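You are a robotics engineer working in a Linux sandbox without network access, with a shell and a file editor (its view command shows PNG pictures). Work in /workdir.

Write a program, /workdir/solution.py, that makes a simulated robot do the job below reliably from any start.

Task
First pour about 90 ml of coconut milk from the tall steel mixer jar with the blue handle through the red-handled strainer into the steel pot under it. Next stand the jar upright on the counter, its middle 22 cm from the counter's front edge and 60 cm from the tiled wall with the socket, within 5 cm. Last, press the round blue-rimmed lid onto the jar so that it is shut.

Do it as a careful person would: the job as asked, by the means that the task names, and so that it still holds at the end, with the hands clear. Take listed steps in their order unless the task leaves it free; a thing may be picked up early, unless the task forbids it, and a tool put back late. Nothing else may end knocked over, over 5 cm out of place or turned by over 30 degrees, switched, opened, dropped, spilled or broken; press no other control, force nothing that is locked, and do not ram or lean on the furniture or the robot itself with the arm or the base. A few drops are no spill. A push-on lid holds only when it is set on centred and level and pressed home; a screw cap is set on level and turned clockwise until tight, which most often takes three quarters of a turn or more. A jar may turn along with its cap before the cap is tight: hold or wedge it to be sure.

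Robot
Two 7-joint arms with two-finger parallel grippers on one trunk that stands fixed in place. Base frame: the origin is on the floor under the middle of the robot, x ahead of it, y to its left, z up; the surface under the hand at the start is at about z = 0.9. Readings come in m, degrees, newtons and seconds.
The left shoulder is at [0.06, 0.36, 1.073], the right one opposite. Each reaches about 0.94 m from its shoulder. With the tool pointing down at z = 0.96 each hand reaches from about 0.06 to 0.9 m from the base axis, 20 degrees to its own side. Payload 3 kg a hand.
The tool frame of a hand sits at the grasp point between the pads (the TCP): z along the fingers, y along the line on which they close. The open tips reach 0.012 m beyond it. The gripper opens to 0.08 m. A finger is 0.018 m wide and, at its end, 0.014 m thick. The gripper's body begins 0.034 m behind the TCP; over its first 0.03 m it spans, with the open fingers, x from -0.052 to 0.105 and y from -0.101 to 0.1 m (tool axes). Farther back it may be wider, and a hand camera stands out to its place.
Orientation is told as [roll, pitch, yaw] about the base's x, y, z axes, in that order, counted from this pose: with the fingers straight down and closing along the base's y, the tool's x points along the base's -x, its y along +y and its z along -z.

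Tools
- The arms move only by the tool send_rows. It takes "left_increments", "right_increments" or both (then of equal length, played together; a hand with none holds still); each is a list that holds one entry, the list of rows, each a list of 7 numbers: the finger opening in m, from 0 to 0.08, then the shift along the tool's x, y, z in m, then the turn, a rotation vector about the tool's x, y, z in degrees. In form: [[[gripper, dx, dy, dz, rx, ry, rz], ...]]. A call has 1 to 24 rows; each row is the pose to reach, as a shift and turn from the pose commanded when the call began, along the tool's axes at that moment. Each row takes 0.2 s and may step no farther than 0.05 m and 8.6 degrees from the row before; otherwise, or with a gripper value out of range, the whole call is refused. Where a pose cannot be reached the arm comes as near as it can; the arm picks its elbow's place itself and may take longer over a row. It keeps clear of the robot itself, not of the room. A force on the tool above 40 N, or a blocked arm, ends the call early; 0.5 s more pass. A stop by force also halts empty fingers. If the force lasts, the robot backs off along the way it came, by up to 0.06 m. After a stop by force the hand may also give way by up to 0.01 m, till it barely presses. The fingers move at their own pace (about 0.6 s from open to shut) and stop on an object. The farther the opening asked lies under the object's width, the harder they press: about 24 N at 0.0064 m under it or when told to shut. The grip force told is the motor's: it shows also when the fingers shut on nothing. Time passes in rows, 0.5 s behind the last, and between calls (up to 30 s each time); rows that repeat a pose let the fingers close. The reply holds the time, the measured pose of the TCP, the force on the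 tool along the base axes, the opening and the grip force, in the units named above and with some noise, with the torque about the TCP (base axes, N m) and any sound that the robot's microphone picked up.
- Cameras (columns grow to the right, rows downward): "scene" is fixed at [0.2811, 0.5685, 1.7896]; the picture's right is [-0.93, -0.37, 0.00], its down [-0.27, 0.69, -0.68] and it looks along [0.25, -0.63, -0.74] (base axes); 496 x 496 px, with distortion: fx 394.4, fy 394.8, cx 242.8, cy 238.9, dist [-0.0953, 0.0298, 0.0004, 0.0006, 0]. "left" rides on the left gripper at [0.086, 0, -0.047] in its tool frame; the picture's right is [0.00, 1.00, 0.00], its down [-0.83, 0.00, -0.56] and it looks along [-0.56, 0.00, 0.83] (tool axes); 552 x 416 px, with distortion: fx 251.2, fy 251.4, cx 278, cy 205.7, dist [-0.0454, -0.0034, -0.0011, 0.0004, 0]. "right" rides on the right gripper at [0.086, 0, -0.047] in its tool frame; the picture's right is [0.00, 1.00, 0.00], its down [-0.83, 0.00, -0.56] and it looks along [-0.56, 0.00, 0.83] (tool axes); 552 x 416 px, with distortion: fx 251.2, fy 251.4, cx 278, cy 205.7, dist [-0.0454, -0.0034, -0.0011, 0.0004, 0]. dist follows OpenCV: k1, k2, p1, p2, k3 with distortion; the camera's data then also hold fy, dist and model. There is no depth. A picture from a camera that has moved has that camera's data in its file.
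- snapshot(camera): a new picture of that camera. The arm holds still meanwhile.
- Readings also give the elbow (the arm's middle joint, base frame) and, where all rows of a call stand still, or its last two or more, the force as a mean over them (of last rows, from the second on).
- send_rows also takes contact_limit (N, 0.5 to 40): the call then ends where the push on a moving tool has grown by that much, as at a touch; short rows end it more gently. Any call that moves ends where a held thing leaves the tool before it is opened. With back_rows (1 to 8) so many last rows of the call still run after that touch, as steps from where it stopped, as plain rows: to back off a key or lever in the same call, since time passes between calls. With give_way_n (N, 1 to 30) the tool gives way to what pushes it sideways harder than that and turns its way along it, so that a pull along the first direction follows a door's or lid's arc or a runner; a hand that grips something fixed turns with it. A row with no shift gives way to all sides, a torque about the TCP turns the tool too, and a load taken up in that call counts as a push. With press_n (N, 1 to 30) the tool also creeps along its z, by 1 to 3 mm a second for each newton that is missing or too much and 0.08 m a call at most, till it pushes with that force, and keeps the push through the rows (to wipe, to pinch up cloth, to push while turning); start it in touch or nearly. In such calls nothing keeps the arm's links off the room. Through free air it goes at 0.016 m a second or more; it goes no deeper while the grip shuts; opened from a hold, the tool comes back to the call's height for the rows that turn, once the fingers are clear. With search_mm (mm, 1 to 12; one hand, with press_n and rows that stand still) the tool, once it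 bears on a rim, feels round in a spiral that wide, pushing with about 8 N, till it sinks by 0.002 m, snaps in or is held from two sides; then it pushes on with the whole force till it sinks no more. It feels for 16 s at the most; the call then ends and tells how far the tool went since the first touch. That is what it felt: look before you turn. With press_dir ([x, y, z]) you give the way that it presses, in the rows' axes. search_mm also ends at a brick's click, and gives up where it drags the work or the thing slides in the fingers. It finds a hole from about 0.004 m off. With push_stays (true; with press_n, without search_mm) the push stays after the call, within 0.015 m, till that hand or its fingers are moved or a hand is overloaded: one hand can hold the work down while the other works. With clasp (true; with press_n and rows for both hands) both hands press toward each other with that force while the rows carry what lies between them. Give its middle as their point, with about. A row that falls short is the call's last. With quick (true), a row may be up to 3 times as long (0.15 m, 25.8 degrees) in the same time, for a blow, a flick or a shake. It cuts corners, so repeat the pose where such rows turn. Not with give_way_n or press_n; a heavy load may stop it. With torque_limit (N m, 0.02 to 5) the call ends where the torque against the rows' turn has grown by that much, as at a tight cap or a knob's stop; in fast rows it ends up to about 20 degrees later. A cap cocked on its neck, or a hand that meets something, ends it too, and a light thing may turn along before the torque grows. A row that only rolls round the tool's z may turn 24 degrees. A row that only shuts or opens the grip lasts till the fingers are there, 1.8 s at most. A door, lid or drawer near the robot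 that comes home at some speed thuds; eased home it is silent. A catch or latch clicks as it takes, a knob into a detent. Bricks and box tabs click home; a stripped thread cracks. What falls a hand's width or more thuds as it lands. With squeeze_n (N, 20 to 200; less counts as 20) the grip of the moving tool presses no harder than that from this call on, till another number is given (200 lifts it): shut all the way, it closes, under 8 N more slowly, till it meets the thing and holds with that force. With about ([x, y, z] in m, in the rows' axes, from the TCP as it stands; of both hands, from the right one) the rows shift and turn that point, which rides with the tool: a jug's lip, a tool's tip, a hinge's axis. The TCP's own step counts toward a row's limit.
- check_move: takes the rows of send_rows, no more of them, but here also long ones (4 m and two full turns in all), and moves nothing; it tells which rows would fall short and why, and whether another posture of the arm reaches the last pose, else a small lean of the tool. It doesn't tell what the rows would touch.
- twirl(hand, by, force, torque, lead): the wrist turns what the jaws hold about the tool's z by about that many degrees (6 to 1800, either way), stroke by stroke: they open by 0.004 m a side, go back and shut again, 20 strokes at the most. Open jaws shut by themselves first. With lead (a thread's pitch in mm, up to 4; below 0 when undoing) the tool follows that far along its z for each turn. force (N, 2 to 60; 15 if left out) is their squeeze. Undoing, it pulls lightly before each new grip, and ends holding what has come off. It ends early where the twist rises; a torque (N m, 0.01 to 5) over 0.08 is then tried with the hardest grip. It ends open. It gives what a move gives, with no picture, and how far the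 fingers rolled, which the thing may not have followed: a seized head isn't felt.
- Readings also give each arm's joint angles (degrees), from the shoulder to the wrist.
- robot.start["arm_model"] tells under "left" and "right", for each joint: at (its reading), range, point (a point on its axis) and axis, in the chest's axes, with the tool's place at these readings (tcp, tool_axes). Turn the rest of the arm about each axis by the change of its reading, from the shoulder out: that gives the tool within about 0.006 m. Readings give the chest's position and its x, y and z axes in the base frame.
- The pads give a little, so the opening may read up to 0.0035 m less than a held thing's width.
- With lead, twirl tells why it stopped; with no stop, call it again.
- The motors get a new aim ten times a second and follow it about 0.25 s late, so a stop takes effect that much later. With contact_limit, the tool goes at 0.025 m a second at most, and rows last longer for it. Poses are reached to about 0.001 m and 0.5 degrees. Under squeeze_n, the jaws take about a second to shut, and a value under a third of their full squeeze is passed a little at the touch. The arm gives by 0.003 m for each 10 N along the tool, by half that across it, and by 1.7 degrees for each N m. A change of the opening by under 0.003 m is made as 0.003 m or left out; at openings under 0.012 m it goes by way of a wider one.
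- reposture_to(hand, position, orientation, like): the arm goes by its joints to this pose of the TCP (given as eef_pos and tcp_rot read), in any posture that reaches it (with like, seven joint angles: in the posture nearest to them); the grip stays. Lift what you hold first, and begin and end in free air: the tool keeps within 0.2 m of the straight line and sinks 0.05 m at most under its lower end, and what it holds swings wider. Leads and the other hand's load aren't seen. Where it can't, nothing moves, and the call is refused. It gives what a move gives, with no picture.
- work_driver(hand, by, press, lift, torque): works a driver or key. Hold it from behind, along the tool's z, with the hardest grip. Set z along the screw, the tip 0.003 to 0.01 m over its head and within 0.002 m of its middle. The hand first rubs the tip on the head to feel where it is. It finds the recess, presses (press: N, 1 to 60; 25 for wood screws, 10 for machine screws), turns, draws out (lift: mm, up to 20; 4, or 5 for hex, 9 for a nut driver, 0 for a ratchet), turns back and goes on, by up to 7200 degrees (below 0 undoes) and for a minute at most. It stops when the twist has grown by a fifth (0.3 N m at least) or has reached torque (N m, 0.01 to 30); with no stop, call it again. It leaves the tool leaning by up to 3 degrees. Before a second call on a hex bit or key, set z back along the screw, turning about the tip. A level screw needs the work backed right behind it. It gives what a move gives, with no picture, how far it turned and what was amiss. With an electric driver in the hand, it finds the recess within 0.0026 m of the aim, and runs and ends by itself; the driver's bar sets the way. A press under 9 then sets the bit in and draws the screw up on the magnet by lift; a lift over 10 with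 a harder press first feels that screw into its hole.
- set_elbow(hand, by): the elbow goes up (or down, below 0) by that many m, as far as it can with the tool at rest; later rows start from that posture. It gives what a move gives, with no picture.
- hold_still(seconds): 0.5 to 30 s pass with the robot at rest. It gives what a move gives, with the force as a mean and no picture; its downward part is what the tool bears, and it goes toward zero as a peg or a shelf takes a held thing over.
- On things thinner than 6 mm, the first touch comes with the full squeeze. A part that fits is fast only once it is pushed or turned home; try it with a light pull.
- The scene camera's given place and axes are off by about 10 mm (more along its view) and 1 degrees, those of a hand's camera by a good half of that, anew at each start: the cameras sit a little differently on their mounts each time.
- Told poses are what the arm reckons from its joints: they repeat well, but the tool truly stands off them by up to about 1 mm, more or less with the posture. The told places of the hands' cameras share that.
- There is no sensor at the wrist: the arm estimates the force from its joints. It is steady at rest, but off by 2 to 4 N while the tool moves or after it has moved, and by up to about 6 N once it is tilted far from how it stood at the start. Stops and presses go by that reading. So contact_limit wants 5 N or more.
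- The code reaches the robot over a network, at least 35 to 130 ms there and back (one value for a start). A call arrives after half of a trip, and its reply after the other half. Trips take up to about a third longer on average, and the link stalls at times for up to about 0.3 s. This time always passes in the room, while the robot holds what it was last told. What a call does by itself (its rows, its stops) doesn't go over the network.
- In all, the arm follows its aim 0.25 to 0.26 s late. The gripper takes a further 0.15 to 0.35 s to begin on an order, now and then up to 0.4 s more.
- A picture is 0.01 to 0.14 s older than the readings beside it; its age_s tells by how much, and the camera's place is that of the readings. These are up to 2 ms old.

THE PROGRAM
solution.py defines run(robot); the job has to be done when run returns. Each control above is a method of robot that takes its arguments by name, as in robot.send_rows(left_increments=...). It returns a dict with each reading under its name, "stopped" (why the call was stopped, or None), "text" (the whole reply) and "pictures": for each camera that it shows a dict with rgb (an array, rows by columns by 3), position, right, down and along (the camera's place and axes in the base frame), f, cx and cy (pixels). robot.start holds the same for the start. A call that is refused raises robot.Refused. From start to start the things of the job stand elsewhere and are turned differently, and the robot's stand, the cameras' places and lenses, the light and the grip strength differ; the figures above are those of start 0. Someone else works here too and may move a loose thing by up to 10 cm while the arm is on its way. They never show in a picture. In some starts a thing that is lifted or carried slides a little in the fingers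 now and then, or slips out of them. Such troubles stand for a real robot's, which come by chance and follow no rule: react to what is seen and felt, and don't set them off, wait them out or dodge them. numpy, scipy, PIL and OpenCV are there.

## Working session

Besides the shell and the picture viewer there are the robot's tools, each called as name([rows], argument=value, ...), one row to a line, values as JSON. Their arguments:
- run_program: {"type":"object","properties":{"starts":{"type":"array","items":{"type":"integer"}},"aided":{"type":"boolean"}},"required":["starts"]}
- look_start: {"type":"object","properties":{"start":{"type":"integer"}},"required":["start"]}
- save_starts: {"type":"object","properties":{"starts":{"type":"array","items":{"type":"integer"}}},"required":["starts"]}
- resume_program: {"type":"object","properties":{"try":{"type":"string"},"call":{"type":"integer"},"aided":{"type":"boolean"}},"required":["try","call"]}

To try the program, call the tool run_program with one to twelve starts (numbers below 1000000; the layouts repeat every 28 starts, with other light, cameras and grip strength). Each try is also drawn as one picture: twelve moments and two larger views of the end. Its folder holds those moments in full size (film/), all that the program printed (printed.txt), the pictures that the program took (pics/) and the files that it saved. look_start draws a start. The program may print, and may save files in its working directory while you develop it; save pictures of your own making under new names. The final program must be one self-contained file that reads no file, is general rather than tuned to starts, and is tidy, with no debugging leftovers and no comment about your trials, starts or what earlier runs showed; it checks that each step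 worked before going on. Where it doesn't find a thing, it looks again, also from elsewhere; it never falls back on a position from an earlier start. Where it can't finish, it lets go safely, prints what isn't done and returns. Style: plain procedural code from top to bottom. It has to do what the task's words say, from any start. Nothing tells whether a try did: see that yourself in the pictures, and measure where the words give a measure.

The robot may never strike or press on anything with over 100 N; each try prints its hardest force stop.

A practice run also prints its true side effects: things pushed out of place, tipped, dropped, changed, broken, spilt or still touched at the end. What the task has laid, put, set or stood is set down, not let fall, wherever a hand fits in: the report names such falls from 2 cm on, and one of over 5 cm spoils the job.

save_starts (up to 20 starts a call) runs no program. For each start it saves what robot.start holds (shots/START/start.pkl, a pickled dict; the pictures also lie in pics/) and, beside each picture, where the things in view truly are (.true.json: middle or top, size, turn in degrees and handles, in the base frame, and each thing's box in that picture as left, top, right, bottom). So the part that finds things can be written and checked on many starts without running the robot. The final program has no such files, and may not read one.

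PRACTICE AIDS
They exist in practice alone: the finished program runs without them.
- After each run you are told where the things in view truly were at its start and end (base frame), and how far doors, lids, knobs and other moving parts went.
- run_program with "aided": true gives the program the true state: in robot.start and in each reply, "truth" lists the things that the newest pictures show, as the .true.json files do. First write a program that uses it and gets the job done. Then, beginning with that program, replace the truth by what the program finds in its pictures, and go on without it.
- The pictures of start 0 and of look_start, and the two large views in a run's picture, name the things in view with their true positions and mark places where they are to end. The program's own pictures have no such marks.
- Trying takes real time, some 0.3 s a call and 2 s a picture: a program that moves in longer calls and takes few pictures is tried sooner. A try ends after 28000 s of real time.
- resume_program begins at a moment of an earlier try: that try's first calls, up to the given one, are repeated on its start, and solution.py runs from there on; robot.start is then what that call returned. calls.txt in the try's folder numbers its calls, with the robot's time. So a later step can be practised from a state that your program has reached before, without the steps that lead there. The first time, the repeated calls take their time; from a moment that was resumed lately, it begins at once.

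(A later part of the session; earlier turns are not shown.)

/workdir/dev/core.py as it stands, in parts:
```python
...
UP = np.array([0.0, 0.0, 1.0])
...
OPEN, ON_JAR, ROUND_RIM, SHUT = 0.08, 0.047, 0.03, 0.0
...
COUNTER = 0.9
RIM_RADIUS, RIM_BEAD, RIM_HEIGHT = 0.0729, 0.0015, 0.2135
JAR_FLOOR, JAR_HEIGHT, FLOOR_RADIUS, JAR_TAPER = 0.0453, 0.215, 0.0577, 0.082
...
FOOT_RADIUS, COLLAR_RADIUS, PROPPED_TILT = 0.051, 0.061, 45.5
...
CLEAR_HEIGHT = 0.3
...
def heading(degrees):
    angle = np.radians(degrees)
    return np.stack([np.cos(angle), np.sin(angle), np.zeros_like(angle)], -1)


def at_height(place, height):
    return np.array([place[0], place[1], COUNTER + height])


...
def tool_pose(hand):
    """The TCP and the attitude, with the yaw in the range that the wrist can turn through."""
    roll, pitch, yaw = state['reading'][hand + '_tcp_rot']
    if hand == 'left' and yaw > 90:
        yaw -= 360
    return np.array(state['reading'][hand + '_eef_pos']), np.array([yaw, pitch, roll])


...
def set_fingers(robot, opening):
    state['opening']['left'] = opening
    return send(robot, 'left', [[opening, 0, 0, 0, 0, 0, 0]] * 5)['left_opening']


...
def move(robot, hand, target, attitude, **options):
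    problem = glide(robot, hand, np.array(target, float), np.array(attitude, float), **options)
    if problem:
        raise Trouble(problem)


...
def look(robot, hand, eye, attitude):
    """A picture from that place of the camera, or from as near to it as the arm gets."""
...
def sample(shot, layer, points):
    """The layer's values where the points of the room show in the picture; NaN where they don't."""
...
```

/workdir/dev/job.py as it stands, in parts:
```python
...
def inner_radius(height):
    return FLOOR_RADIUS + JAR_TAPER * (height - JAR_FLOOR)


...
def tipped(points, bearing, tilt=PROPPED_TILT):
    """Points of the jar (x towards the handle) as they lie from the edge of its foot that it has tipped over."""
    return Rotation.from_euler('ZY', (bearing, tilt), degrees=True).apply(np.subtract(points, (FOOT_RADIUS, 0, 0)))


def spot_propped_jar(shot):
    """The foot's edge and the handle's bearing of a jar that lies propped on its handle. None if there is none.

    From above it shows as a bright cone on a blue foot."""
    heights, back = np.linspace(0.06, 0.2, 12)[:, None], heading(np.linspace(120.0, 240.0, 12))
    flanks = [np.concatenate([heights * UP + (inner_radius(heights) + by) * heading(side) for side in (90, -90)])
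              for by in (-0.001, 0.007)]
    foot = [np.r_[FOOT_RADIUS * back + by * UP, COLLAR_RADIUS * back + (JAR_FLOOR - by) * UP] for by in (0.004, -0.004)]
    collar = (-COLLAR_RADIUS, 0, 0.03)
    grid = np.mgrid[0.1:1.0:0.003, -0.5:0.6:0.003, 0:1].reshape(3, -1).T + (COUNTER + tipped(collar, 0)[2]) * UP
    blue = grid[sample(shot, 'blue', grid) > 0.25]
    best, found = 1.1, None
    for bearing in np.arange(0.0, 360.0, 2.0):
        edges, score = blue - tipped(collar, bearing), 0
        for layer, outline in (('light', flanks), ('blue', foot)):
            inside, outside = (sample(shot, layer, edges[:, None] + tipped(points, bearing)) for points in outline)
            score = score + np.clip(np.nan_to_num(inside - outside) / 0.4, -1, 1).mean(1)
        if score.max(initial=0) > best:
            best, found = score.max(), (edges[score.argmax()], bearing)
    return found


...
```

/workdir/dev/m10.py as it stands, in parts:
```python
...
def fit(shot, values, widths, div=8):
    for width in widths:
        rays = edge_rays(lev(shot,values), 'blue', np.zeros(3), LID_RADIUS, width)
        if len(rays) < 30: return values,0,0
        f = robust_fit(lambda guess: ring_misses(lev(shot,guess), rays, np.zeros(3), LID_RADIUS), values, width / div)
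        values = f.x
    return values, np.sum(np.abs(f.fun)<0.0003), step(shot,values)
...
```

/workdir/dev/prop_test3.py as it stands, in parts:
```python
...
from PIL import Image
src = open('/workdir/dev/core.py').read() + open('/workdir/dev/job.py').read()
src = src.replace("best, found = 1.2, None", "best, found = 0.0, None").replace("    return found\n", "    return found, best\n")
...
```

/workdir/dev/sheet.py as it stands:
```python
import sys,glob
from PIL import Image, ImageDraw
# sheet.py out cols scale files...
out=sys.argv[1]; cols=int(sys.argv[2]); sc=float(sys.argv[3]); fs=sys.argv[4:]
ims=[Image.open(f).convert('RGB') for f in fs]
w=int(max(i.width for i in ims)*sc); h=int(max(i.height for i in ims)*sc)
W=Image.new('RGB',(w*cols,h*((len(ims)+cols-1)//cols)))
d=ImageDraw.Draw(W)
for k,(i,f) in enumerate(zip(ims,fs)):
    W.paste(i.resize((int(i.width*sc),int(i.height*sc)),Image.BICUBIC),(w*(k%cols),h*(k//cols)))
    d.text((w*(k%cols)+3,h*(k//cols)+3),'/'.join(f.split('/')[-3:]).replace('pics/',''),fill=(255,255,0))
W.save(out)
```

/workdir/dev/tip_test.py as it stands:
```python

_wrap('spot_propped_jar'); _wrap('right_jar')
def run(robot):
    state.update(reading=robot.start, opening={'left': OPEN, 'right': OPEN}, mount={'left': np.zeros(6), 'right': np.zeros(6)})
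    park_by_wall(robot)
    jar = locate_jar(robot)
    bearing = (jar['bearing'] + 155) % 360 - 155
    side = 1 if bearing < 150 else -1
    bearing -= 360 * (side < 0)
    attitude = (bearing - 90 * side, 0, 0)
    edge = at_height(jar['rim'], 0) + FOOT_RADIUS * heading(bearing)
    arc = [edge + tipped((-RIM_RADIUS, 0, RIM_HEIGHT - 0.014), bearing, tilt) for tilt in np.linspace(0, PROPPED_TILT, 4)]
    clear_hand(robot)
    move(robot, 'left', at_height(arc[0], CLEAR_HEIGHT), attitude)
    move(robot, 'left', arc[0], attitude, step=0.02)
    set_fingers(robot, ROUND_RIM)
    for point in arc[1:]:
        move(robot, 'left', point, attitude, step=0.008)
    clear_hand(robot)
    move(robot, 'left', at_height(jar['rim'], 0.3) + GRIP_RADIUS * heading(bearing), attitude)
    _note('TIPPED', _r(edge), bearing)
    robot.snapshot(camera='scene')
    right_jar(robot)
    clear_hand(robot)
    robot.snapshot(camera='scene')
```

run_program(starts=[30100,30129,30216,30332,30419,30187,30158,20102])

```text
start 30100: the program ran to its end; ended at 56 s after 45 calls; force stops 0; side effects: jar tipped; spilled 117 ml or g; something was spilt; picture: runs/061_start30100/film.png
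truly, at the start (base frame, m): mixer jar middle [0.411, -0.024, 1.008], turned -84.0 degrees; steel pot middle [0.813, 0.161, 0.95], turned -90.0 degrees; black granite counter top [0.7, 0.1, 0.9], turned -90.0 degrees; chilli paste bowl middle [0.535, 0.297, 0.918], turned -90.0 degrees; mixer jar lid middle [0.36, 0.2, 0.925], turned -90.0 degrees; steel tumbler middle [0.644, -0.287, 0.953], turned -90.0 degrees; square bowl middle [0.641, 0.317, 0.932], turned -78.0 degrees; square plate middle [0.596, 0.356, 0.908], turned -85.0 degrees; strainer middle [0.747, 0.106, 0.976], turned -139.0 degrees; peeled garlic clove middle [0.51, -0.428, 0.908]; garlic bowl middle [0.52, -0.43, 0.912], turned -90.0 degrees; peeled garlic clove middle [0.53, -0.431, 0.908]; mixer speed dial middle [0.824, -0.156, 0.989], turned to -0.0 degrees (shut 0.0, open 105.0)
truly, at the end (base frame, m): mixer jar middle [0.526, -0.131, 0.955], turned -141.0 degrees; steel pot middle [0.813, 0.161, 0.95], turned -90.0 degrees; black granite counter top [0.7, 0.1, 0.9], turned -90.0 degrees; socket switch middle [0.482, -0.68, 1.109], turned to 8.0 degrees (shut -8.0, open 8.0); mixer plug middle [0.56, -0.673, 1.11], turned -180.0 degrees; peeled garlic clove middle [0.51, -0.428, 0.908]; garlic bowl middle [0.52, -0.43, 0.912], turned -90.0 degrees; peeled garlic clove middle [0.53, -0.431, 0.908]; mixer jar coupler middle [0.493, -0.049, 0.959], turned to -0.1 degrees (shut 0.0, open 360.0); top right counter unit drawer middle [0.453, -0.445, 0.779], slid to 0.0 (shut 0.0, open 0.475); steel tumbler middle [0.644, -0.287, 0.953], turned -90.0 degrees
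truly, parts that move: mixer speed dial turns from 0 (shut) to 105 (open) degrees: -0 at the start, -0 to -0 on the way, -0 at the end; socket switch turns from -8 (shut) to 8 (open) degrees: 8 at the start, 8 to 8 on the way, 8 at the end; top right counter unit drawer slides from 0 (shut) to 475 (open) mm: 0 at the start, 0 to 0 on the way, 0 at the end; mixer jar coupler turns from 0 (shut) to 360 (open) degrees: -0.1 at the start, -0.1 to -0.1 on the way, -0.1 at the end

start 30129: the program ran to its end; ended at 60 s after 45 calls; force stops 0; side effects: jar tipped; picture: runs/061_start30129/film.png
truly, at the start (base frame, m): mixer jar middle [0.42, -0.017, 1.008], turned 162.0 degrees; steel pot middle [0.813, 0.161, 0.95], turned -90.0 degrees; black granite counter top [0.7, 0.1, 0.9], turned -90.0 degrees; steel tumbler middle [0.644, -0.287, 0.953], turned -90.0 degrees; mixer speed dial middle [0.824, -0.156, 0.989], turned to -0.0 degrees (shut 0.0, open 105.0); jar safety pin middle [0.893, -0.17, 1.079], slid to -0.0 (shut 0.0, open 0.004); chilli paste bowl middle [0.535, 0.297, 0.918], turned -90.0 degrees; mixer coupler middle [0.928, -0.202, 1.084], turned to -0.0 degrees (shut 0.0, open 360.0); mixer jar lid middle [0.36, 0.2, 0.925], turned -90.0 degrees; square bowl middle [0.641, 0.317, 0.932], turned -78.0 degrees; mixer reset button middle [0.89, -0.096, 0.986], slid to -0.0 (shut 0.0, open 0.003); square plate middle [0.596, 0.356, 0.908], turned -85.0 degrees
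truly, at the end (base frame, m): mixer jar middle [0.338, 0.009, 0.994], turned 162.0 degrees; steel pot middle [0.813, 0.161, 0.95], turned -90.0 degrees; black granite counter top [0.7, 0.1, 0.9], turned -90.0 degrees; mixer plug middle [0.56, -0.673, 1.11], turned -180.0 degrees; peeled garlic clove middle [0.51, -0.428, 0.908]; garlic bowl middle [0.52, -0.43, 0.912], turned -90.0 degrees; peeled garlic clove middle [0.53, -0.431, 0.908]; top right counter unit drawer middle [0.453, -0.445, 0.779], slid to 0.0 (shut 0.0, open 0.475); steel tumbler middle [0.644, -0.287, 0.953], turned -90.0 degrees; mixer jar lid middle [0.36, 0.2, 0.925], turned -90.0 degrees
truly, parts that move: mixer speed dial turns from 0 (shut) to 105 (open) degrees: -0 at the start, -0 to -0 on the way, -0 at the end; jar safety pin slides from 0 (shut) to 4 (open) mm: -0 at the start, -0 to -0 on the way, -0 at the end; mixer coupler turns from 0 (shut) to 360 (open) degrees: -0 at the start, -0 to -0 on the way, -0 at the end; mixer reset button slides from 0 (shut) to 3 (open) mm: -0 at the start, -0 to -0 on the way, -0 at the end; socket switch turns from -8 (shut) to 8 (open) degrees: 8 at the start, 8 to 8 on the way, 8 at the end; top right counter unit drawer slides from 0 (shut) to 475 (open) mm: 0 at the start, 0 to 0 on the way, 0 at the end

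start 30216: the program ran to its end; ended at 79 s after 53 calls; force stops 0; side effects: none; picture: runs/061_start30216/film.png
truly, at the start (base frame, m): mixer jar middle [0.423, -0.017, 1.008], turned -158.0 degrees; steel pot middle [0.813, 0.161, 0.95], turned -90.0 degrees; black granite counter top [0.7, 0.1, 0.9], turned -90.0 degrees; chilli paste bowl middle [0.535, 0.297, 0.918], turned -90.0 degrees; square bowl middle [0.641, 0.317, 0.932], turned -78.0 degrees; strainer middle [0.747, 0.106, 0.976], turned -139.0 degrees; mixer jar lid middle [0.36, 0.2, 0.925], turned -90.0 degrees; square plate middle [0.596, 0.356, 0.908], turned -85.0 degrees; coconut pulp middle [0.811, 0.16, 0.967]; steel tumbler middle [0.644, -0.287, 0.953], turned -90.0 degrees
truly, at the end (base frame, m): mixer jar middle [0.423, -0.018, 1.008], turned -158.0 degrees; steel pot middle [0.813, 0.161, 0.95], turned -90.0 degrees; black granite counter top [0.7, 0.1, 0.9], turned -90.0 degrees; mixer plug middle [0.56, -0.673, 1.11], turned -180.0 degrees; peeled garlic clove middle [0.51, -0.428, 0.908]; garlic bowl middle [0.52, -0.43, 0.912], turned -90.0 degrees; peeled garlic clove middle [0.53, -0.431, 0.908]; strainer middle [0.747, 0.106, 0.976], turned -139.0 degrees; mixer jar lid middle [0.36, 0.2, 0.925], turned -90.0 degrees; top right counter unit drawer middle [0.453, -0.445, 0.779], slid to 0.0 (shut 0.0, open 0.475); steel tumbler middle [0.644, -0.287, 0.953], turned -90.0 degrees; mixer speed dial middle [0.824, -0.156, 0.989], turned to -0.0 degrees (shut 0.0, open 105.0); coconut pulp middle [0.811, 0.16, 0.967]; chilli paste bowl middle [0.535, 0.297, 0.918], turned -90.0 degrees; jar safety pin middle [0.893, -0.17, 1.079], slid to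 -0.0 (shut 0.0, open 0.004); square bowl middle [0.641, 0.317, 0.932], turned -78.0 degrees
truly, parts that move: socket switch turns from -8 (shut) to 8 (open) degrees: 8 at the start, 8 to 8 on the way, 8 at the end; mixer speed dial turns from 0 (shut) to 105 (open) degrees: -0 at the start, -0 to -0 on the way, -0 at the end; jar safety pin slides from 0 (shut) to 4 (open) mm: -0 at the start, -0 to -0 on the way, -0 at the end; mixer reset button slides from 0 (shut) to 3 (open) mm: -0 at the start, -0 to -0 on the way, -0 at the end; top right counter unit drawer slides from 0 (shut) to 475 (open) mm: 0 at the start, 0 to 0 on the way, 0 at the end

start 30332: the program ran to its end; ended at 78 s after 53 calls; force stops 0; side effects: none; picture: runs/061_start30332/film.png
truly, at the start (base frame, m): mixer jar middle [0.413, 0.06, 1.008], turned -17.0 degrees; steel pot middle [0.813, 0.211, 0.95], turned -90.0 degrees; black granite counter top [0.7, 0.15, 0.9], turned -90.0 degrees; chilli paste bowl middle [0.535, 0.347, 0.918], turned -90.0 degrees; square bowl middle [0.641, 0.367, 0.932], turned -79.0 degrees; mixer jar lid middle [0.36, 0.25, 0.925], turned -90.0 degrees; steel tumbler middle [0.644, -0.237, 0.953], turned -90.0 degrees; strainer middle [0.747, 0.156, 0.976], turned -139.0 degrees; square plate middle [0.596, 0.406, 0.908], turned -85.0 degrees
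truly, at the end (base frame, m): mixer jar middle [0.413, 0.059, 1.008], turned -15.0 degrees; steel pot middle [0.813, 0.211, 0.95], turned -90.0 degrees; black granite counter top [0.7, 0.15, 0.9], turned -90.0 degrees; socket switch middle [0.482, -0.63, 1.109], turned to 8.0 degrees (shut -8.0, open 8.0); mixer plug middle [0.56, -0.623, 1.11], turned 180.0 degrees; peeled garlic clove middle [0.51, -0.378, 0.908]; garlic bowl middle [0.52, -0.38, 0.912], turned -90.0 degrees; peeled garlic clove middle [0.53, -0.381, 0.908]; mixer jar lid middle [0.36, 0.25, 0.925], turned -90.0 degrees; top right counter unit drawer middle [0.453, -0.395, 0.779], slid to 0.0 (shut 0.0, open 0.475); steel tumbler middle [0.644, -0.237, 0.953], turned -90.0 degrees; chilli paste bowl middle [0.535, 0.347, 0.918], turned -90.0 degrees
truly, parts that move: top right counter unit drawer slides from 0 (shut) to 475 (open) mm: 0 at the start, 0 to 0 on the way, 0 at the end; socket switch turns from -8 (shut) to 8 (open) degrees: 8 at the start, 8 to 8 on the way, 8 at the end; mixer speed dial turns from 0 (shut) to 105 (open) degrees: -0 at the start, -0 to -0 on the way, -0 at the end; mixer reset button slides from 0 (shut) to 3 (open) mm: -0 at the start, -0 to -0 on the way, -0 at the end

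start 30419: the program ran to its end; ended at 78 s after 53 calls; force stops 0; side effects: none; picture: runs/061_start30419/film.png
truly, at the start (base frame, m): mixer jar middle [0.409, -0.02, 1.008], turned -53.0 degrees; steel pot middle [0.813, 0.161, 0.95], turned -90.0 degrees; black granite counter top [0.7, 0.1, 0.9], turned -90.0 degrees; square bowl middle [0.641, 0.317, 0.932], turned -79.0 degrees; chilli paste bowl middle [0.535, 0.297, 0.918], turned -90.0 degrees; square plate middle [0.596, 0.356, 0.908], turned -85.0 degrees; steel tumbler middle [0.644, -0.287, 0.953], turned -90.0 degrees; strainer middle [0.747, 0.106, 0.976], turned -139.0 degrees
truly, at the end (base frame, m): mixer jar middle [0.411, -0.02, 1.008], turned -55.0 degrees; steel pot middle [0.813, 0.161, 0.95], turned -90.0 degrees; black granite counter top [0.7, 0.1, 0.9], turned -90.0 degrees; peeled garlic clove middle [0.51, -0.428, 0.908]; mixer plug middle [0.56, -0.673, 1.11], turned 180.0 degrees; garlic bowl middle [0.52, -0.43, 0.912], turned -90.0 degrees; peeled garlic clove middle [0.53, -0.431, 0.908]; mixer jar lid middle [0.36, 0.2, 0.925], turned -90.0 degrees; chilli paste bowl middle [0.535, 0.297, 0.918], turned -90.0 degrees; steel tumbler middle [0.644, -0.287, 0.953], turned -90.0 degrees
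truly, parts that move: socket switch turns from -8 (shut) to 8 (open) degrees: 8 at the start, 8 to 8 on the way, 8 at the end; mixer speed dial turns from 0 (shut) to 105 (open) degrees: -0 at the start, -0 to -0 on the way, -0 at the end

start 30187: the program ran to its end; ended at 61 s after 45 calls; force stops 0; side effects: jar tipped; picture: runs/061_start30187/film.png
truly, at the start (base frame, m): mixer jar middle [0.477, -0.005, 1.008], turned 165.0 degrees; steel pot middle [0.863, 0.161, 0.95], turned -90.0 degrees; black granite counter top [0.75, 0.1, 0.9], turned -90.0 degrees; chilli paste bowl middle [0.585, 0.297, 0.918], turned -90.0 degrees; square bowl middle [0.691, 0.317, 0.932], turned -78.0 degrees; square plate middle [0.646, 0.356, 0.908], turned -85.0 degrees; mixer jar lid middle [0.41, 0.2, 0.925], turned -90.0 degrees; strainer middle [0.797, 0.106, 0.976], turned -139.0 degrees
truly, at the end (base frame, m): mixer jar middle [0.393, 0.018, 0.994], turned 165.0 degrees; steel pot middle [0.863, 0.161, 0.95], turned -90.0 degrees; black granite counter top [0.75, 0.1, 0.9], turned -90.0 degrees; peeled garlic clove middle [0.56, -0.428, 0.908]; mixer plug middle [0.61, -0.673, 1.11], turned -180.0 degrees; garlic bowl middle [0.57, -0.43, 0.912], turned -90.0 degrees; peeled garlic clove middle [0.58, -0.431, 0.908]; top right counter unit drawer middle [0.503, -0.445, 0.779], slid to 0.0 (shut 0.0, open 0.475); mixer jar lid middle [0.41, 0.2, 0.925], turned -90.0 degrees
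truly, parts that move: socket switch turns from -8 (shut) to 8 (open) degrees: 8 at the start, 8 to 8 on the way, 8 at the end; mixer speed dial turns from 0 (shut) to 105 (open) degrees: -0 at the start, -0 to -0 on the way, -0 at the end; jar safety pin slides from 0 (shut) to 4 (open) mm: -0 at the start, -0 to -0 on the way, -0 at the end; top right counter unit drawer slides from 0 (shut) to 475 (open) mm: 0 at the start, 0 to 0 on the way, 0 at the end

start 30158: the program ran to its end; ended at 75 s after 53 calls; force stops 0; side effects: none; picture: runs/061_start30158/film.png
truly, at the start (base frame, m): mixer jar middle [0.429, -0.006, 1.008], turned -109.0 degrees; steel pot middle [0.813, 0.161, 0.95], turned -90.0 degrees; black granite counter top [0.7, 0.1, 0.9], turned -90.0 degrees; steel tumbler middle [0.644, -0.287, 0.953], turned -90.0 degrees; mixer speed dial middle [0.824, -0.156, 0.989], turned to -0.0 degrees (shut 0.0, open 105.0); chilli paste bowl middle [0.535, 0.297, 0.918], turned -90.0 degrees; mixer coupler middle [0.928, -0.202, 1.084], turned to -0.0 degrees (shut 0.0, open 360.0); square bowl middle [0.641, 0.317, 0.932], turned -79.0 degrees; square plate middle [0.596, 0.356, 0.908], turned -85.0 degrees; mixer cord middle [0.797, -0.323, 0.918]; peeled garlic clove middle [0.53, -0.431, 0.908]; garlic bowl middle [0.52, -0.43, 0.912], turned -90.0 degrees; peeled garlic clove middle [0.51, -0.428, 0.908]; mixer reset button middle [0.89, -0.096, 0.986], slid to -0.0 (shut 0.0, open 0.003); mixer jar lid middle [0.36, 0.2, 0.925], turned -90.0 degrees; mixer grinder middle [0.928, -0.202, 1.0], turned -132.0 degrees
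truly, at the end (base frame, m): mixer jar middle [0.435, -0.009, 1.008], turned -123.0 degrees; steel pot middle [0.813, 0.161, 0.95], turned -90.0 degrees; black granite counter top [0.7, 0.1, 0.9], turned -90.0 degrees; mixer plug middle [0.56, -0.673, 1.11], turned 180.0 degrees; peeled garlic clove middle [0.51, -0.428, 0.908]; garlic bowl middle [0.52, -0.43, 0.912], turned -90.0 degrees; peeled garlic clove middle [0.53, -0.431, 0.908]; mixer jar lid middle [0.36, 0.2, 0.925], turned -90.0 degrees; chilli paste bowl middle [0.535, 0.297, 0.918], turned -90.0 degrees; strainer middle [0.747, 0.106, 0.976], turned -139.0 degrees; top right counter unit drawer middle [0.453, -0.445, 0.779], slid to 0.0 (shut 0.0, open 0.475); square bowl middle [0.641, 0.317, 0.932], turned -79.0 degrees; coconut pulp middle [0.811, 0.16, 0.967]; square plate middle [0.596, 0.356, 0.908], turned -85.0 degrees; steel tumbler middle [0.644, -0.287, 0.953], turned -90.0 degrees
truly, parts that move: mixer speed dial turns from 0 (shut) to 105 (open) degrees: -0 at the start, -0 to -0 on the way, -0 at the end; mixer coupler turns from 0 (shut) to 360 (open) degrees: -0 at the start, -0 to -0 on the way, -0 at the end; mixer reset button slides from 0 (shut) to 3 (open) mm: -0 at the start, -0 to -0 on the way, -0 at the end; socket switch turns from -8 (shut) to 8 (open) degrees: 8 at the start, 8 to 8 on the way, 8 at the end; top right counter unit drawer slides from 0 (shut) to 475 (open) mm: 0 at the start, 0 to 0 on the way, 0 at the end

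start 20102: the program ran to its end; ended at 79 s after 53 calls; force stops 0; side effects: none; picture: runs/061_start20102/film.png
truly, at the start (base frame, m): mixer jar middle [0.419, -0.025, 1.008], turned -6.0 degrees; steel pot middle [0.813, 0.161, 0.95], turned -90.0 degrees; black granite counter top [0.7, 0.1, 0.9], turned -90.0 degrees; steel tumbler middle [0.644, -0.287, 0.953], turned -90.0 degrees; chilli paste bowl middle [0.535, 0.297, 0.918], turned -90.0 degrees; mixer speed dial middle [0.824, -0.156, 0.989], turned to -0.0 degrees (shut 0.0, open 105.0); mixer jar lid middle [0.36, 0.2, 0.925], turned -90.0 degrees; square bowl middle [0.641, 0.317, 0.932], turned -79.0 degrees; peeled garlic clove middle [0.51, -0.428, 0.908]; garlic bowl middle [0.52, -0.43, 0.912], turned -90.0 degrees; peeled garlic clove middle [0.53, -0.431, 0.908]; square plate middle [0.596, 0.356, 0.908], turned -85.0 degrees; mixer coupler middle [0.928, -0.202, 1.084], turned to -0.0 degrees (shut 0.0, open 360.0)
truly, at the end (base frame, m): mixer jar middle [0.419, -0.024, 1.008], turned -8.0 degrees; steel pot middle [0.813, 0.161, 0.95], turned -90.0 degrees; black granite counter top [0.7, 0.1, 0.9], turned -90.0 degrees; mixer plug middle [0.56, -0.673, 1.11], turned 180.0 degrees; peeled garlic clove middle [0.51, -0.428, 0.908]; garlic bowl middle [0.52, -0.43, 0.912], turned -90.0 degrees; peeled garlic clove middle [0.53, -0.431, 0.908]; mixer jar lid middle [0.36, 0.2, 0.925], turned -90.0 degrees; top right counter unit drawer middle [0.453, -0.445, 0.779], slid to 0.0 (shut 0.0, open 0.475); steel tumbler middle [0.644, -0.287, 0.953], turned -90.0 degrees
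truly, parts that move: mixer speed dial turns from 0 (shut) to 105 (open) degrees: -0 at the start, -0 to -0 on the way, -0 at the end; mixer coupler turns from 0 (shut) to 360 (open) degrees: -0 at the start, -0 to -0 on the way, -0 at the end; top right counter unit drawer slides from 0 (shut) to 475 (open) mm: 0 at the start, 0 to 0 on the way, 0 at the end; socket switch turns from -8 (shut) to 8 (open) degrees: 8 at the start, 8 to 8 on the way, 8 at the end; mixer reset button slides from 0 (shut) to 3 (open) mm: -0 at the start, -0 to -0 on the way, -0 at the end
```

```bash
cd /workdir; for d in runs/061_*; do echo $d; grep -h "TIPPED\|spot_propped\|send (\|glide" $d/log.txt | cut -c1-200; done
python dev/sheet.py pics/s.png 3 0.9 $(for s in 30100 30129 30187; do ls runs/061_start$s/pics/*_scene.png | head -1; done) $(for s in 30100 30129 30187; do ls runs/061_start$s/pics/*_left.png | tail -1; done)
```

```text
runs/061_start20102
TIPPED [0.4442, -0.0262, 0.9] -5.6040440007202506
55 spot_propped_jar [[0.4478, -0.026, 0.9], 354.0]
runs/061_start30100
TIPPED [0.414, -0.049, 0.9] -83.16115266761204
52 spot_propped_jar None
runs/061_start30129
TIPPED [0.3951, -0.0085, 0.9] -197.81842713198716
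57 spot_propped_jar None
runs/061_start30158
TIPPED [0.4204, -0.0302, 0.9] -108.6590915643726
52 spot_propped_jar [[0.4285, -0.0347, 0.9], 250.0]
runs/061_start30187
TIPPED [0.4511, 0.0018, 0.9] -194.65719685102977
57 spot_propped_jar None
runs/061_start30216
TIPPED [0.3985, -0.0277, 0.9] -157.8875496311614
56 spot_propped_jar [[0.3961, -0.0297, 0.9], 196.0]
runs/061_start30332
TIPPED [0.4387, 0.0523, 0.9] -16.426693270524822
54 spot_propped_jar [[0.4399, 0.0513, 0.9], 344.0]
runs/061_start30419
TIPPED [0.4246, -0.0403, 0.9] -52.57929464141614
55 spot_propped_jar [[0.4276, -0.0392, 0.9], 306.0]
```

View /workdir/pics/s.png

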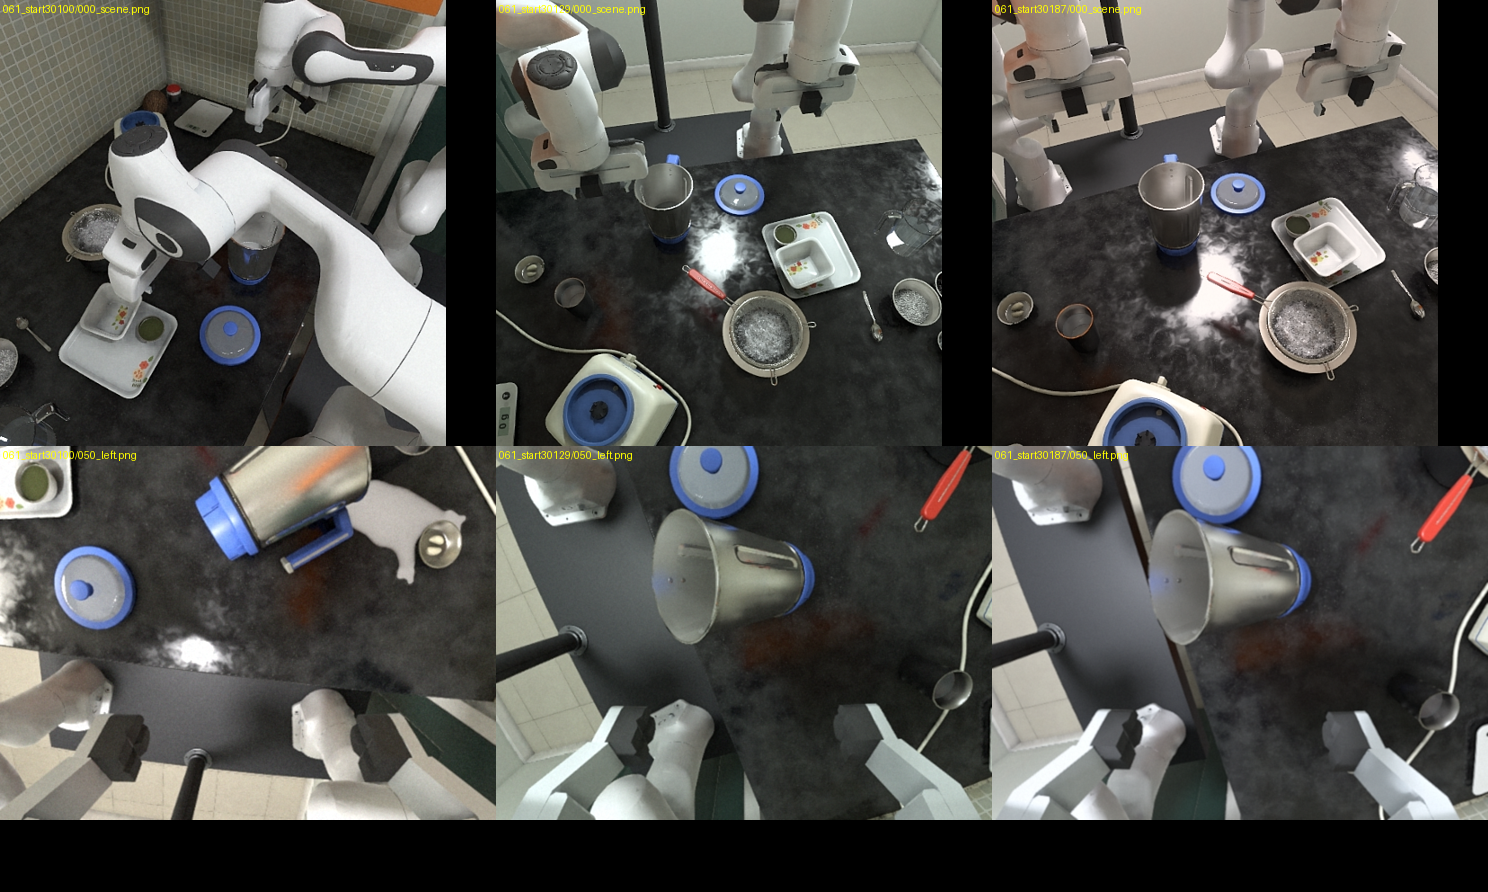

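```bash
cd /workdir; python - <<'EOF'
p='/workdir/dev/job.py'; s=open(p).read()
a=s.index("def spot_propped_jar")
s=s[:a]+'''def fit_propped_jar(shot):
    """The best fit of a jar that lies propped on its handle: a score of up to 2, the foot's edge and the bearing.

    From above it shows as a bright cone on a blue foot."""
    heights, back = np.linspace(0.06, 0.2, 12)[:, None], heading(np.linspace(120.0, 240.0, 12))
    flanks = [np.concatenate([heights * UP + (inner_radius(heights) + by) * heading(side) for side in (90, -90)])
              for by in (-0.001, 0.007)]
    foot = [np.r_[FOOT_RADIUS * back + by * UP, COLLAR_RADIUS * back + (JAR_FLOOR - by) * UP] for by in (0.004, -0.004)]
    collar = (-COLLAR_RADIUS, 0, 0.03)
    grid = np.mgrid[0.1:1.0:0.003, -0.5:0.6:0.003, 0:1].reshape(3, -1).T + (COUNTER + tipped(collar, 0)[2]) * UP
    blue = grid[sample(shot, 'blue', grid) > 0.25]
    best = 0.0, None, None
    for bearing in np.arange(0.0, 360.0, 2.0):
        edges, score = blue - tipped(collar, bearing), 0
        for layer, outline in (('light', flanks), ('blue', foot)):
            inside, outside = (sample(shot, layer, edges[:, None] + tipped(points, bearing)) for points in outline)
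            score = score + np.clip(np.nan_to_num(inside - outside) / 0.4, -1, 1).mean(1)
        if score.max(initial=0) > best[0]:
            best = score.max(), edges[score.argmax()], bearing
    return best


def right_jar(robot):
    """If the jar has tipped onto its handle, close the fingers loosely round the top of its rim and swing it up."""
    position, (yaw, _, _) = tool_pose('left')
    shots = [look(robot, 'left', at_height(position, 0.45) + aside * heading(yaw + 90), (yaw, 22, 0))
             for aside in (0.1, -0.1)]
    score, edge, bearing = max(map(fit_propped_jar, shots), key=lambda fit: fit[0])
    if score < 1.2 or any(map(spot_jar, shots)):
        return
    attitude = (yaw + (bearing - yaw) % 180 - 90, 0, 0)
    arc = [edge + tipped((-RIM_RADIUS, 0, RIM_HEIGHT - 0.014), bearing, tilt)
           for tilt in np.linspace(PROPPED_TILT, 0, 6)]
    move(robot, 'left', at_height(arc[0], CLEAR_HEIGHT), attitude)
    move(robot, 'left', arc[0], attitude, step=0.01, contact_limit=10)
    set_fingers(robot, ROUND_RIM)
    for point in arc[1:]:
        move(robot, 'left', point, attitude, step=0.005, contact_limit=15)
'''
open(p,'w').write(s)
EOF
sed -i "s/spot_propped_jar/fit_propped_jar/" dev/tip_test.py dev/resume_prop*.py
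cat dev/core.py dev/job.py dev/job2.py dev/debug.py dev/tip_test.py > solution.py
```

```text
(no output)
```

run_program(starts=[30129,30187,30245,30274,30390,30332])

```text
start 30129: the program ran to its end; ended at 82 s after 56 calls; force stops 0; side effects: none; picture: runs/062_start30129/film.png
truly, at the start (base frame, m): mixer jar middle [0.42, -0.017, 1.008], turned 162.0 degrees; steel pot middle [0.813, 0.161, 0.95], turned -90.0 degrees; black granite counter top [0.7, 0.1, 0.9], turned -90.0 degrees; steel tumbler middle [0.644, -0.287, 0.953], turned -90.0 degrees; mixer speed dial middle [0.824, -0.156, 0.989], turned to -0.0 degrees (shut 0.0, open 105.0); jar safety pin middle [0.893, -0.17, 1.079], slid to -0.0 (shut 0.0, open 0.004); chilli paste bowl middle [0.535, 0.297, 0.918], turned -90.0 degrees; mixer coupler middle [0.928, -0.202, 1.084], turned to -0.0 degrees (shut 0.0, open 360.0); mixer jar lid middle [0.36, 0.2, 0.925], turned -90.0 degrees; square bowl middle [0.641, 0.317, 0.932], turned -78.0 degrees; mixer reset button middle [0.89, -0.096, 0.986], slid to -0.0 (shut 0.0, open 0.003); square plate middle [0.596, 0.356, 0.908], turned -85.0 degrees
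truly, at the end (base frame, m): mixer jar middle [0.42, -0.016, 1.008], turned 164.0 degrees; steel pot middle [0.813, 0.161, 0.95], turned -90.0 degrees; black granite counter top [0.7, 0.1, 0.9], turned -90.0 degrees; mixer plug middle [0.56, -0.673, 1.11], turned -180.0 degrees; peeled garlic clove middle [0.51, -0.428, 0.908]; garlic bowl middle [0.52, -0.43, 0.912], turned -90.0 degrees; peeled garlic clove middle [0.53, -0.431, 0.908]; steel tumbler middle [0.644, -0.287, 0.953], turned -90.0 degrees; top right counter unit drawer middle [0.453, -0.445, 0.779], slid to 0.0 (shut 0.0, open 0.475); strainer middle [0.747, 0.106, 0.976], turned -139.0 degrees; mixer speed dial middle [0.824, -0.156, 0.989], turned to -0.0 degrees (shut 0.0, open 105.0); mixer jar lid middle [0.36, 0.2, 0.925], turned -90.0 degrees; jar safety pin middle [0.893, -0.17, 1.079], slid to -0.0 (shut 0.0, open 0.004); coconut pulp middle [0.811, 0.16, 0.967]; mixer reset button middle [0.89, -0.096, 0.986], slid to -0.0 (shut 0.0, open 0.003); chilli paste bowl middle [0.535, 0.297, 0.918], turned -90.0 degrees
truly, parts that move: mixer speed dial turns from 0 (shut) to 105 (open) degrees: -0 at the start, -0 to -0 on the way, -0 at the end; jar safety pin slides from 0 (shut) to 4 (open) mm: -0 at the start, -0 to -0 on the way, -0 at the end; mixer coupler turns from 0 (shut) to 360 (open) degrees: -0 at the start, -0 to -0 on the way, -0 at the end; mixer reset button slides from 0 (shut) to 3 (open) mm: -0 at the start, -0 to -0 on the way, -0 at the end; socket switch turns from -8 (shut) to 8 (open) degrees: 8 at the start, 8 to 8 on the way, 8 at the end; top right counter unit drawer slides from 0 (shut) to 475 (open) mm: 0 at the start, 0 to 0 on the way, 0 at the end

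start 30187: the program ran to its end; ended at 84 s after 56 calls; force stops 0; side effects: none; picture: runs/062_start30187/film.png
truly, at the start (base frame, m): mixer jar middle [0.477, -0.005, 1.008], turned 165.0 degrees; steel pot middle [0.863, 0.161, 0.95], turned -90.0 degrees; black granite counter top [0.75, 0.1, 0.9], turned -90.0 degrees; chilli paste bowl middle [0.585, 0.297, 0.918], turned -90.0 degrees; square bowl middle [0.691, 0.317, 0.932], turned -78.0 degrees; square plate middle [0.646, 0.356, 0.908], turned -85.0 degrees; mixer jar lid middle [0.41, 0.2, 0.925], turned -90.0 degrees; strainer middle [0.797, 0.106, 0.976], turned -139.0 degrees
truly, at the end (base frame, m): mixer jar middle [0.477, -0.003, 1.008], turned 168.0 degrees; steel pot middle [0.863, 0.161, 0.95], turned -90.0 degrees; black granite counter top [0.75, 0.1, 0.9], turned -90.0 degrees; peeled garlic clove middle [0.56, -0.428, 0.908]; mixer plug middle [0.61, -0.673, 1.11], turned -180.0 degrees; garlic bowl middle [0.57, -0.43, 0.912], turned -90.0 degrees; peeled garlic clove middle [0.58, -0.431, 0.908]; strainer middle [0.797, 0.106, 0.976], turned -139.0 degrees; steel tumbler middle [0.694, -0.287, 0.953], turned -90.0 degrees; mixer jar lid middle [0.41, 0.2, 0.925], turned -90.0 degrees; mixer speed dial middle [0.874, -0.156, 0.989], turned to -0.0 degrees (shut 0.0, open 105.0); top right counter unit drawer middle [0.503, -0.445, 0.779], slid to 0.0 (shut 0.0, open 0.475); coconut pulp middle [0.861, 0.16, 0.967]; jar safety pin middle [0.943, -0.17, 1.079], slid to -0.0 (shut 0.0, open 0.004); chilli paste bowl middle [0.585, 0.297, 0.918], turned -90.0 degrees; mixer reset button middle [0.94, -0.096, 0.986], slid to -0.0 (shut 0.0, open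 0.003)
truly, parts that move: socket switch turns from -8 (shut) to 8 (open) degrees: 8 at the start, 8 to 8 on the way, 8 at the end; mixer speed dial turns from 0 (shut) to 105 (open) degrees: -0 at the start, -0 to -0 on the way, -0 at the end; jar safety pin slides from 0 (shut) to 4 (open) mm: -0 at the start, -0 to -0 on the way, -0 at the end; top right counter unit drawer slides from 0 (shut) to 475 (open) mm: 0 at the start, 0 to 0 on the way, 0 at the end; mixer reset button slides from 0 (shut) to 3 (open) mm: -0 at the start, -0 to -0 on the way, -0 at the end

start 30245: the program ran to its end; ended at 83 s after 56 calls; force stops 0; side effects: none; picture: runs/062_start30245/film.png
truly, at the start (base frame, m): mixer jar middle [0.393, 0.017, 1.008], turned -171.0 degrees; steel pot middle [0.813, 0.161, 0.95], turned -90.0 degrees; black granite counter top [0.7, 0.1, 0.9], turned -90.0 degrees; square bowl middle [0.641, 0.317, 0.932], turned -78.0 degrees; steel tumbler middle [0.644, -0.287, 0.953], turned -90.0 degrees; chilli paste bowl middle [0.535, 0.297, 0.918], turned -90.0 degrees; jar safety pin middle [0.893, -0.17, 1.079], slid to -0.0 (shut 0.0, open 0.004); mixer speed dial middle [0.824, -0.156, 0.989], turned to -0.0 degrees (shut 0.0, open 105.0); square plate middle [0.596, 0.356, 0.908], turned -85.0 degrees; strainer middle [0.747, 0.106, 0.976], turned -139.0 degrees; coconut pulp middle [0.811, 0.16, 0.967]; mixer coupler middle [0.928, -0.202, 1.084], turned to -0.0 degrees (shut 0.0, open 360.0)
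truly, at the end (base frame, m): mixer jar middle [0.394, 0.015, 1.008], turned -175.0 degrees; steel pot middle [0.813, 0.161, 0.95], turned -90.0 degrees; black granite counter top [0.7, 0.1, 0.9], turned -90.0 degrees; peeled garlic clove middle [0.51, -0.428, 0.908]; mixer plug middle [0.56, -0.673, 1.11], turned -180.0 degrees; garlic bowl middle [0.52, -0.43, 0.912], turned -90.0 degrees; peeled garlic clove middle [0.53, -0.431, 0.908]; mixer jar lid middle [0.36, 0.2, 0.925], turned -90.0 degrees; strainer middle [0.747, 0.106, 0.976], turned -139.0 degrees; top right counter unit drawer middle [0.453, -0.445, 0.779], slid to 0.0 (shut 0.0, open 0.475); chilli paste bowl middle [0.535, 0.297, 0.918], turned -90.0 degrees; steel tumbler middle [0.644, -0.287, 0.953], turned -90.0 degrees; coconut pulp middle [0.811, 0.16, 0.967]; square bowl middle [0.641, 0.317, 0.932], turned -78.0 degrees; mixer speed dial middle [0.824, -0.156, 0.989], turned to -0.0 degrees (shut 0.0, open 105.0)
truly, parts that move: jar safety pin slides from 0 (shut) to 4 (open) mm: -0 at the start, -0 to -0 on the way, -0 at the end; mixer speed dial turns from 0 (shut) to 105 (open) degrees: -0 at the start, -0 to -0 on the way, -0 at the end; mixer coupler turns from 0 (shut) to 360 (open) degrees: -0 at the start, -0 to -0 on the way, -0 at the end; socket switch turns from -8 (shut) to 8 (open) degrees: 8 at the start, 8 to 8 on the way, 8 at the end; mixer reset button slides from 0 (shut) to 3 (open) mm: -0 at the start, -0 to -0 on the way, -0 at the end; top right counter unit drawer slides from 0 (shut) to 475 (open) mm: 0 at the start, 0 to 0 on the way, 0 at the end

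start 30274: the program ran to its end; ended at 83 s after 56 calls; force stops 0; side effects: none; picture: runs/062_start30274/film.png
truly, at the start (base frame, m): mixer jar middle [0.411, 0.009, 1.008], turned -90.0 degrees; steel pot middle [0.813, 0.211, 0.95], turned -90.0 degrees; black granite counter top [0.7, 0.15, 0.9], turned -90.0 degrees; steel tumbler middle [0.644, -0.237, 0.953], turned -90.0 degrees; mixer jar lid middle [0.36, 0.25, 0.925], turned -90.0 degrees; chilli paste bowl middle [0.535, 0.347, 0.918], turned -90.0 degrees
truly, at the end (base frame, m): mixer jar middle [0.409, 0.008, 1.008], turned -87.0 degrees; steel pot middle [0.813, 0.211, 0.95], turned -90.0 degrees; black granite counter top [0.7, 0.15, 0.9], turned -90.0 degrees; socket switch middle [0.482, -0.63, 1.109], turned to 8.0 degrees (shut -8.0, open 8.0); mixer plug middle [0.56, -0.623, 1.11], turned -180.0 degrees; peeled garlic clove middle [0.51, -0.378, 0.908]; garlic bowl middle [0.52, -0.38, 0.912], turned -90.0 degrees; peeled garlic clove middle [0.53, -0.381, 0.908]; mixer jar lid middle [0.36, 0.25, 0.925], turned -90.0 degrees; top right counter unit drawer middle [0.453, -0.395, 0.779], slid to 0.0 (shut 0.0, open 0.475); chilli paste bowl middle [0.535, 0.347, 0.918], turned -90.0 degrees; steel tumbler middle [0.644, -0.237, 0.953], turned -90.0 degrees; strainer middle [0.747, 0.156, 0.976], turned -139.0 degrees; square bowl middle [0.641, 0.367, 0.932], turned -78.0 degrees
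truly, parts that move: socket switch turns from -8 (shut) to 8 (open) degrees: 8 at the start, 8 to 8 on the way, 8 at the end; mixer speed dial turns from 0 (shut) to 105 (open) degrees: -0 at the start, -0 to -0 on the way, -0 at the end; top right counter unit drawer slides from 0 (shut) to 475 (open) mm: 0 at the start, 0 to 0 on the way, 0 at the end

start 30390: the program ran to its end; ended at 78 s after 56 calls; force stops 0; side effects: none; picture: runs/062_start30390/film.png
truly, at the start (base frame, m): mixer jar middle [0.444, 0.013, 1.008], turned -92.0 degrees; steel pot middle [0.863, 0.211, 0.95], turned -90.0 degrees; black granite counter top [0.75, 0.15, 0.9], turned -90.0 degrees; mixer jar lid middle [0.41, 0.25, 0.925], turned -90.0 degrees
truly, at the end (base frame, m): mixer jar middle [0.444, 0.012, 1.008], turned -93.0 degrees; steel pot middle [0.863, 0.211, 0.95], turned -90.0 degrees; black granite counter top [0.75, 0.15, 0.9], turned -90.0 degrees; socket switch middle [0.532, -0.63, 1.109], turned to 8.0 degrees (shut -8.0, open 8.0); mixer jar lid middle [0.41, 0.25, 0.925], turned -90.0 degrees; peeled garlic clove middle [0.56, -0.378, 0.908]; mixer plug middle [0.61, -0.623, 1.11], turned -180.0 degrees; garlic bowl middle [0.57, -0.38, 0.912], turned -90.0 degrees; peeled garlic clove middle [0.58, -0.381, 0.908]; chilli paste bowl middle [0.585, 0.347, 0.918], turned -90.0 degrees; top right counter unit drawer middle [0.503, -0.395, 0.779], slid to 0.0 (shut 0.0, open 0.475); strainer middle [0.797, 0.156, 0.976], turned -139.0 degrees; square bowl middle [0.691, 0.367, 0.932], turned -78.0 degrees
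truly, parts that move: socket switch turns from -8 (shut) to 8 (open) degrees: 8 at the start, 8 to 8 on the way, 8 at the end; top right counter unit drawer slides from 0 (shut) to 475 (open) mm: 0 at the start, 0 to 0 on the way, 0 at the end

start 30332: the program ran to its end; ended at 81 s after 56 calls; force stops 0; side effects: none; picture: runs/062_start30332/film.png
truly, at the start (base frame, m): mixer jar middle [0.413, 0.06, 1.008], turned -17.0 degrees; steel pot middle [0.813, 0.211, 0.95], turned -90.0 degrees; black granite counter top [0.7, 0.15, 0.9], turned -90.0 degrees; chilli paste bowl middle [0.535, 0.347, 0.918], turned -90.0 degrees; square bowl middle [0.641, 0.367, 0.932], turned -79.0 degrees; mixer jar lid middle [0.36, 0.25, 0.925], turned -90.0 degrees; steel tumbler middle [0.644, -0.237, 0.953], turned -90.0 degrees; strainer middle [0.747, 0.156, 0.976], turned -139.0 degrees; square plate middle [0.596, 0.406, 0.908], turned -85.0 degrees
truly, at the end (base frame, m): mixer jar middle [0.413, 0.061, 1.008], turned -19.0 degrees; steel pot middle [0.813, 0.211, 0.95], turned -90.0 degrees; black granite counter top [0.7, 0.15, 0.9], turned -90.0 degrees; socket switch middle [0.482, -0.63, 1.109], turned to 8.0 degrees (shut -8.0, open 8.0); mixer plug middle [0.56, -0.623, 1.11], turned 180.0 degrees; peeled garlic clove middle [0.51, -0.378, 0.908]; garlic bowl middle [0.52, -0.38, 0.912], turned -90.0 degrees; peeled garlic clove middle [0.53, -0.381, 0.908]; mixer jar lid middle [0.36, 0.25, 0.925], turned -90.0 degrees; top right counter unit drawer middle [0.453, -0.395, 0.779], slid to 0.0 (shut 0.0, open 0.475); steel tumbler middle [0.644, -0.237, 0.953], turned -90.0 degrees; chilli paste bowl middle [0.535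, 0.347, 0.918], turned -90.0 degrees
truly, parts that move: top right counter unit drawer slides from 0 (shut) to 475 (open) mm: 0 at the start, 0 to 0 on the way, 0 at the end; socket switch turns from -8 (shut) to 8 (open) degrees: 8 at the start, 8 to 8 on the way, 8 at the end; mixer speed dial turns from 0 (shut) to 105 (open) degrees: -0 at the start, -0 to -0 on the way, -0 at the end; mixer coupler turns from 0 (shut) to 360 (open) degrees: -0 at the start, -0 to -0 on the way, -0 at the end; mixer reset button slides from 0 (shut) to 3 (open) mm: -0 at the start, -0 to -0 on the way, -0 at the end
```

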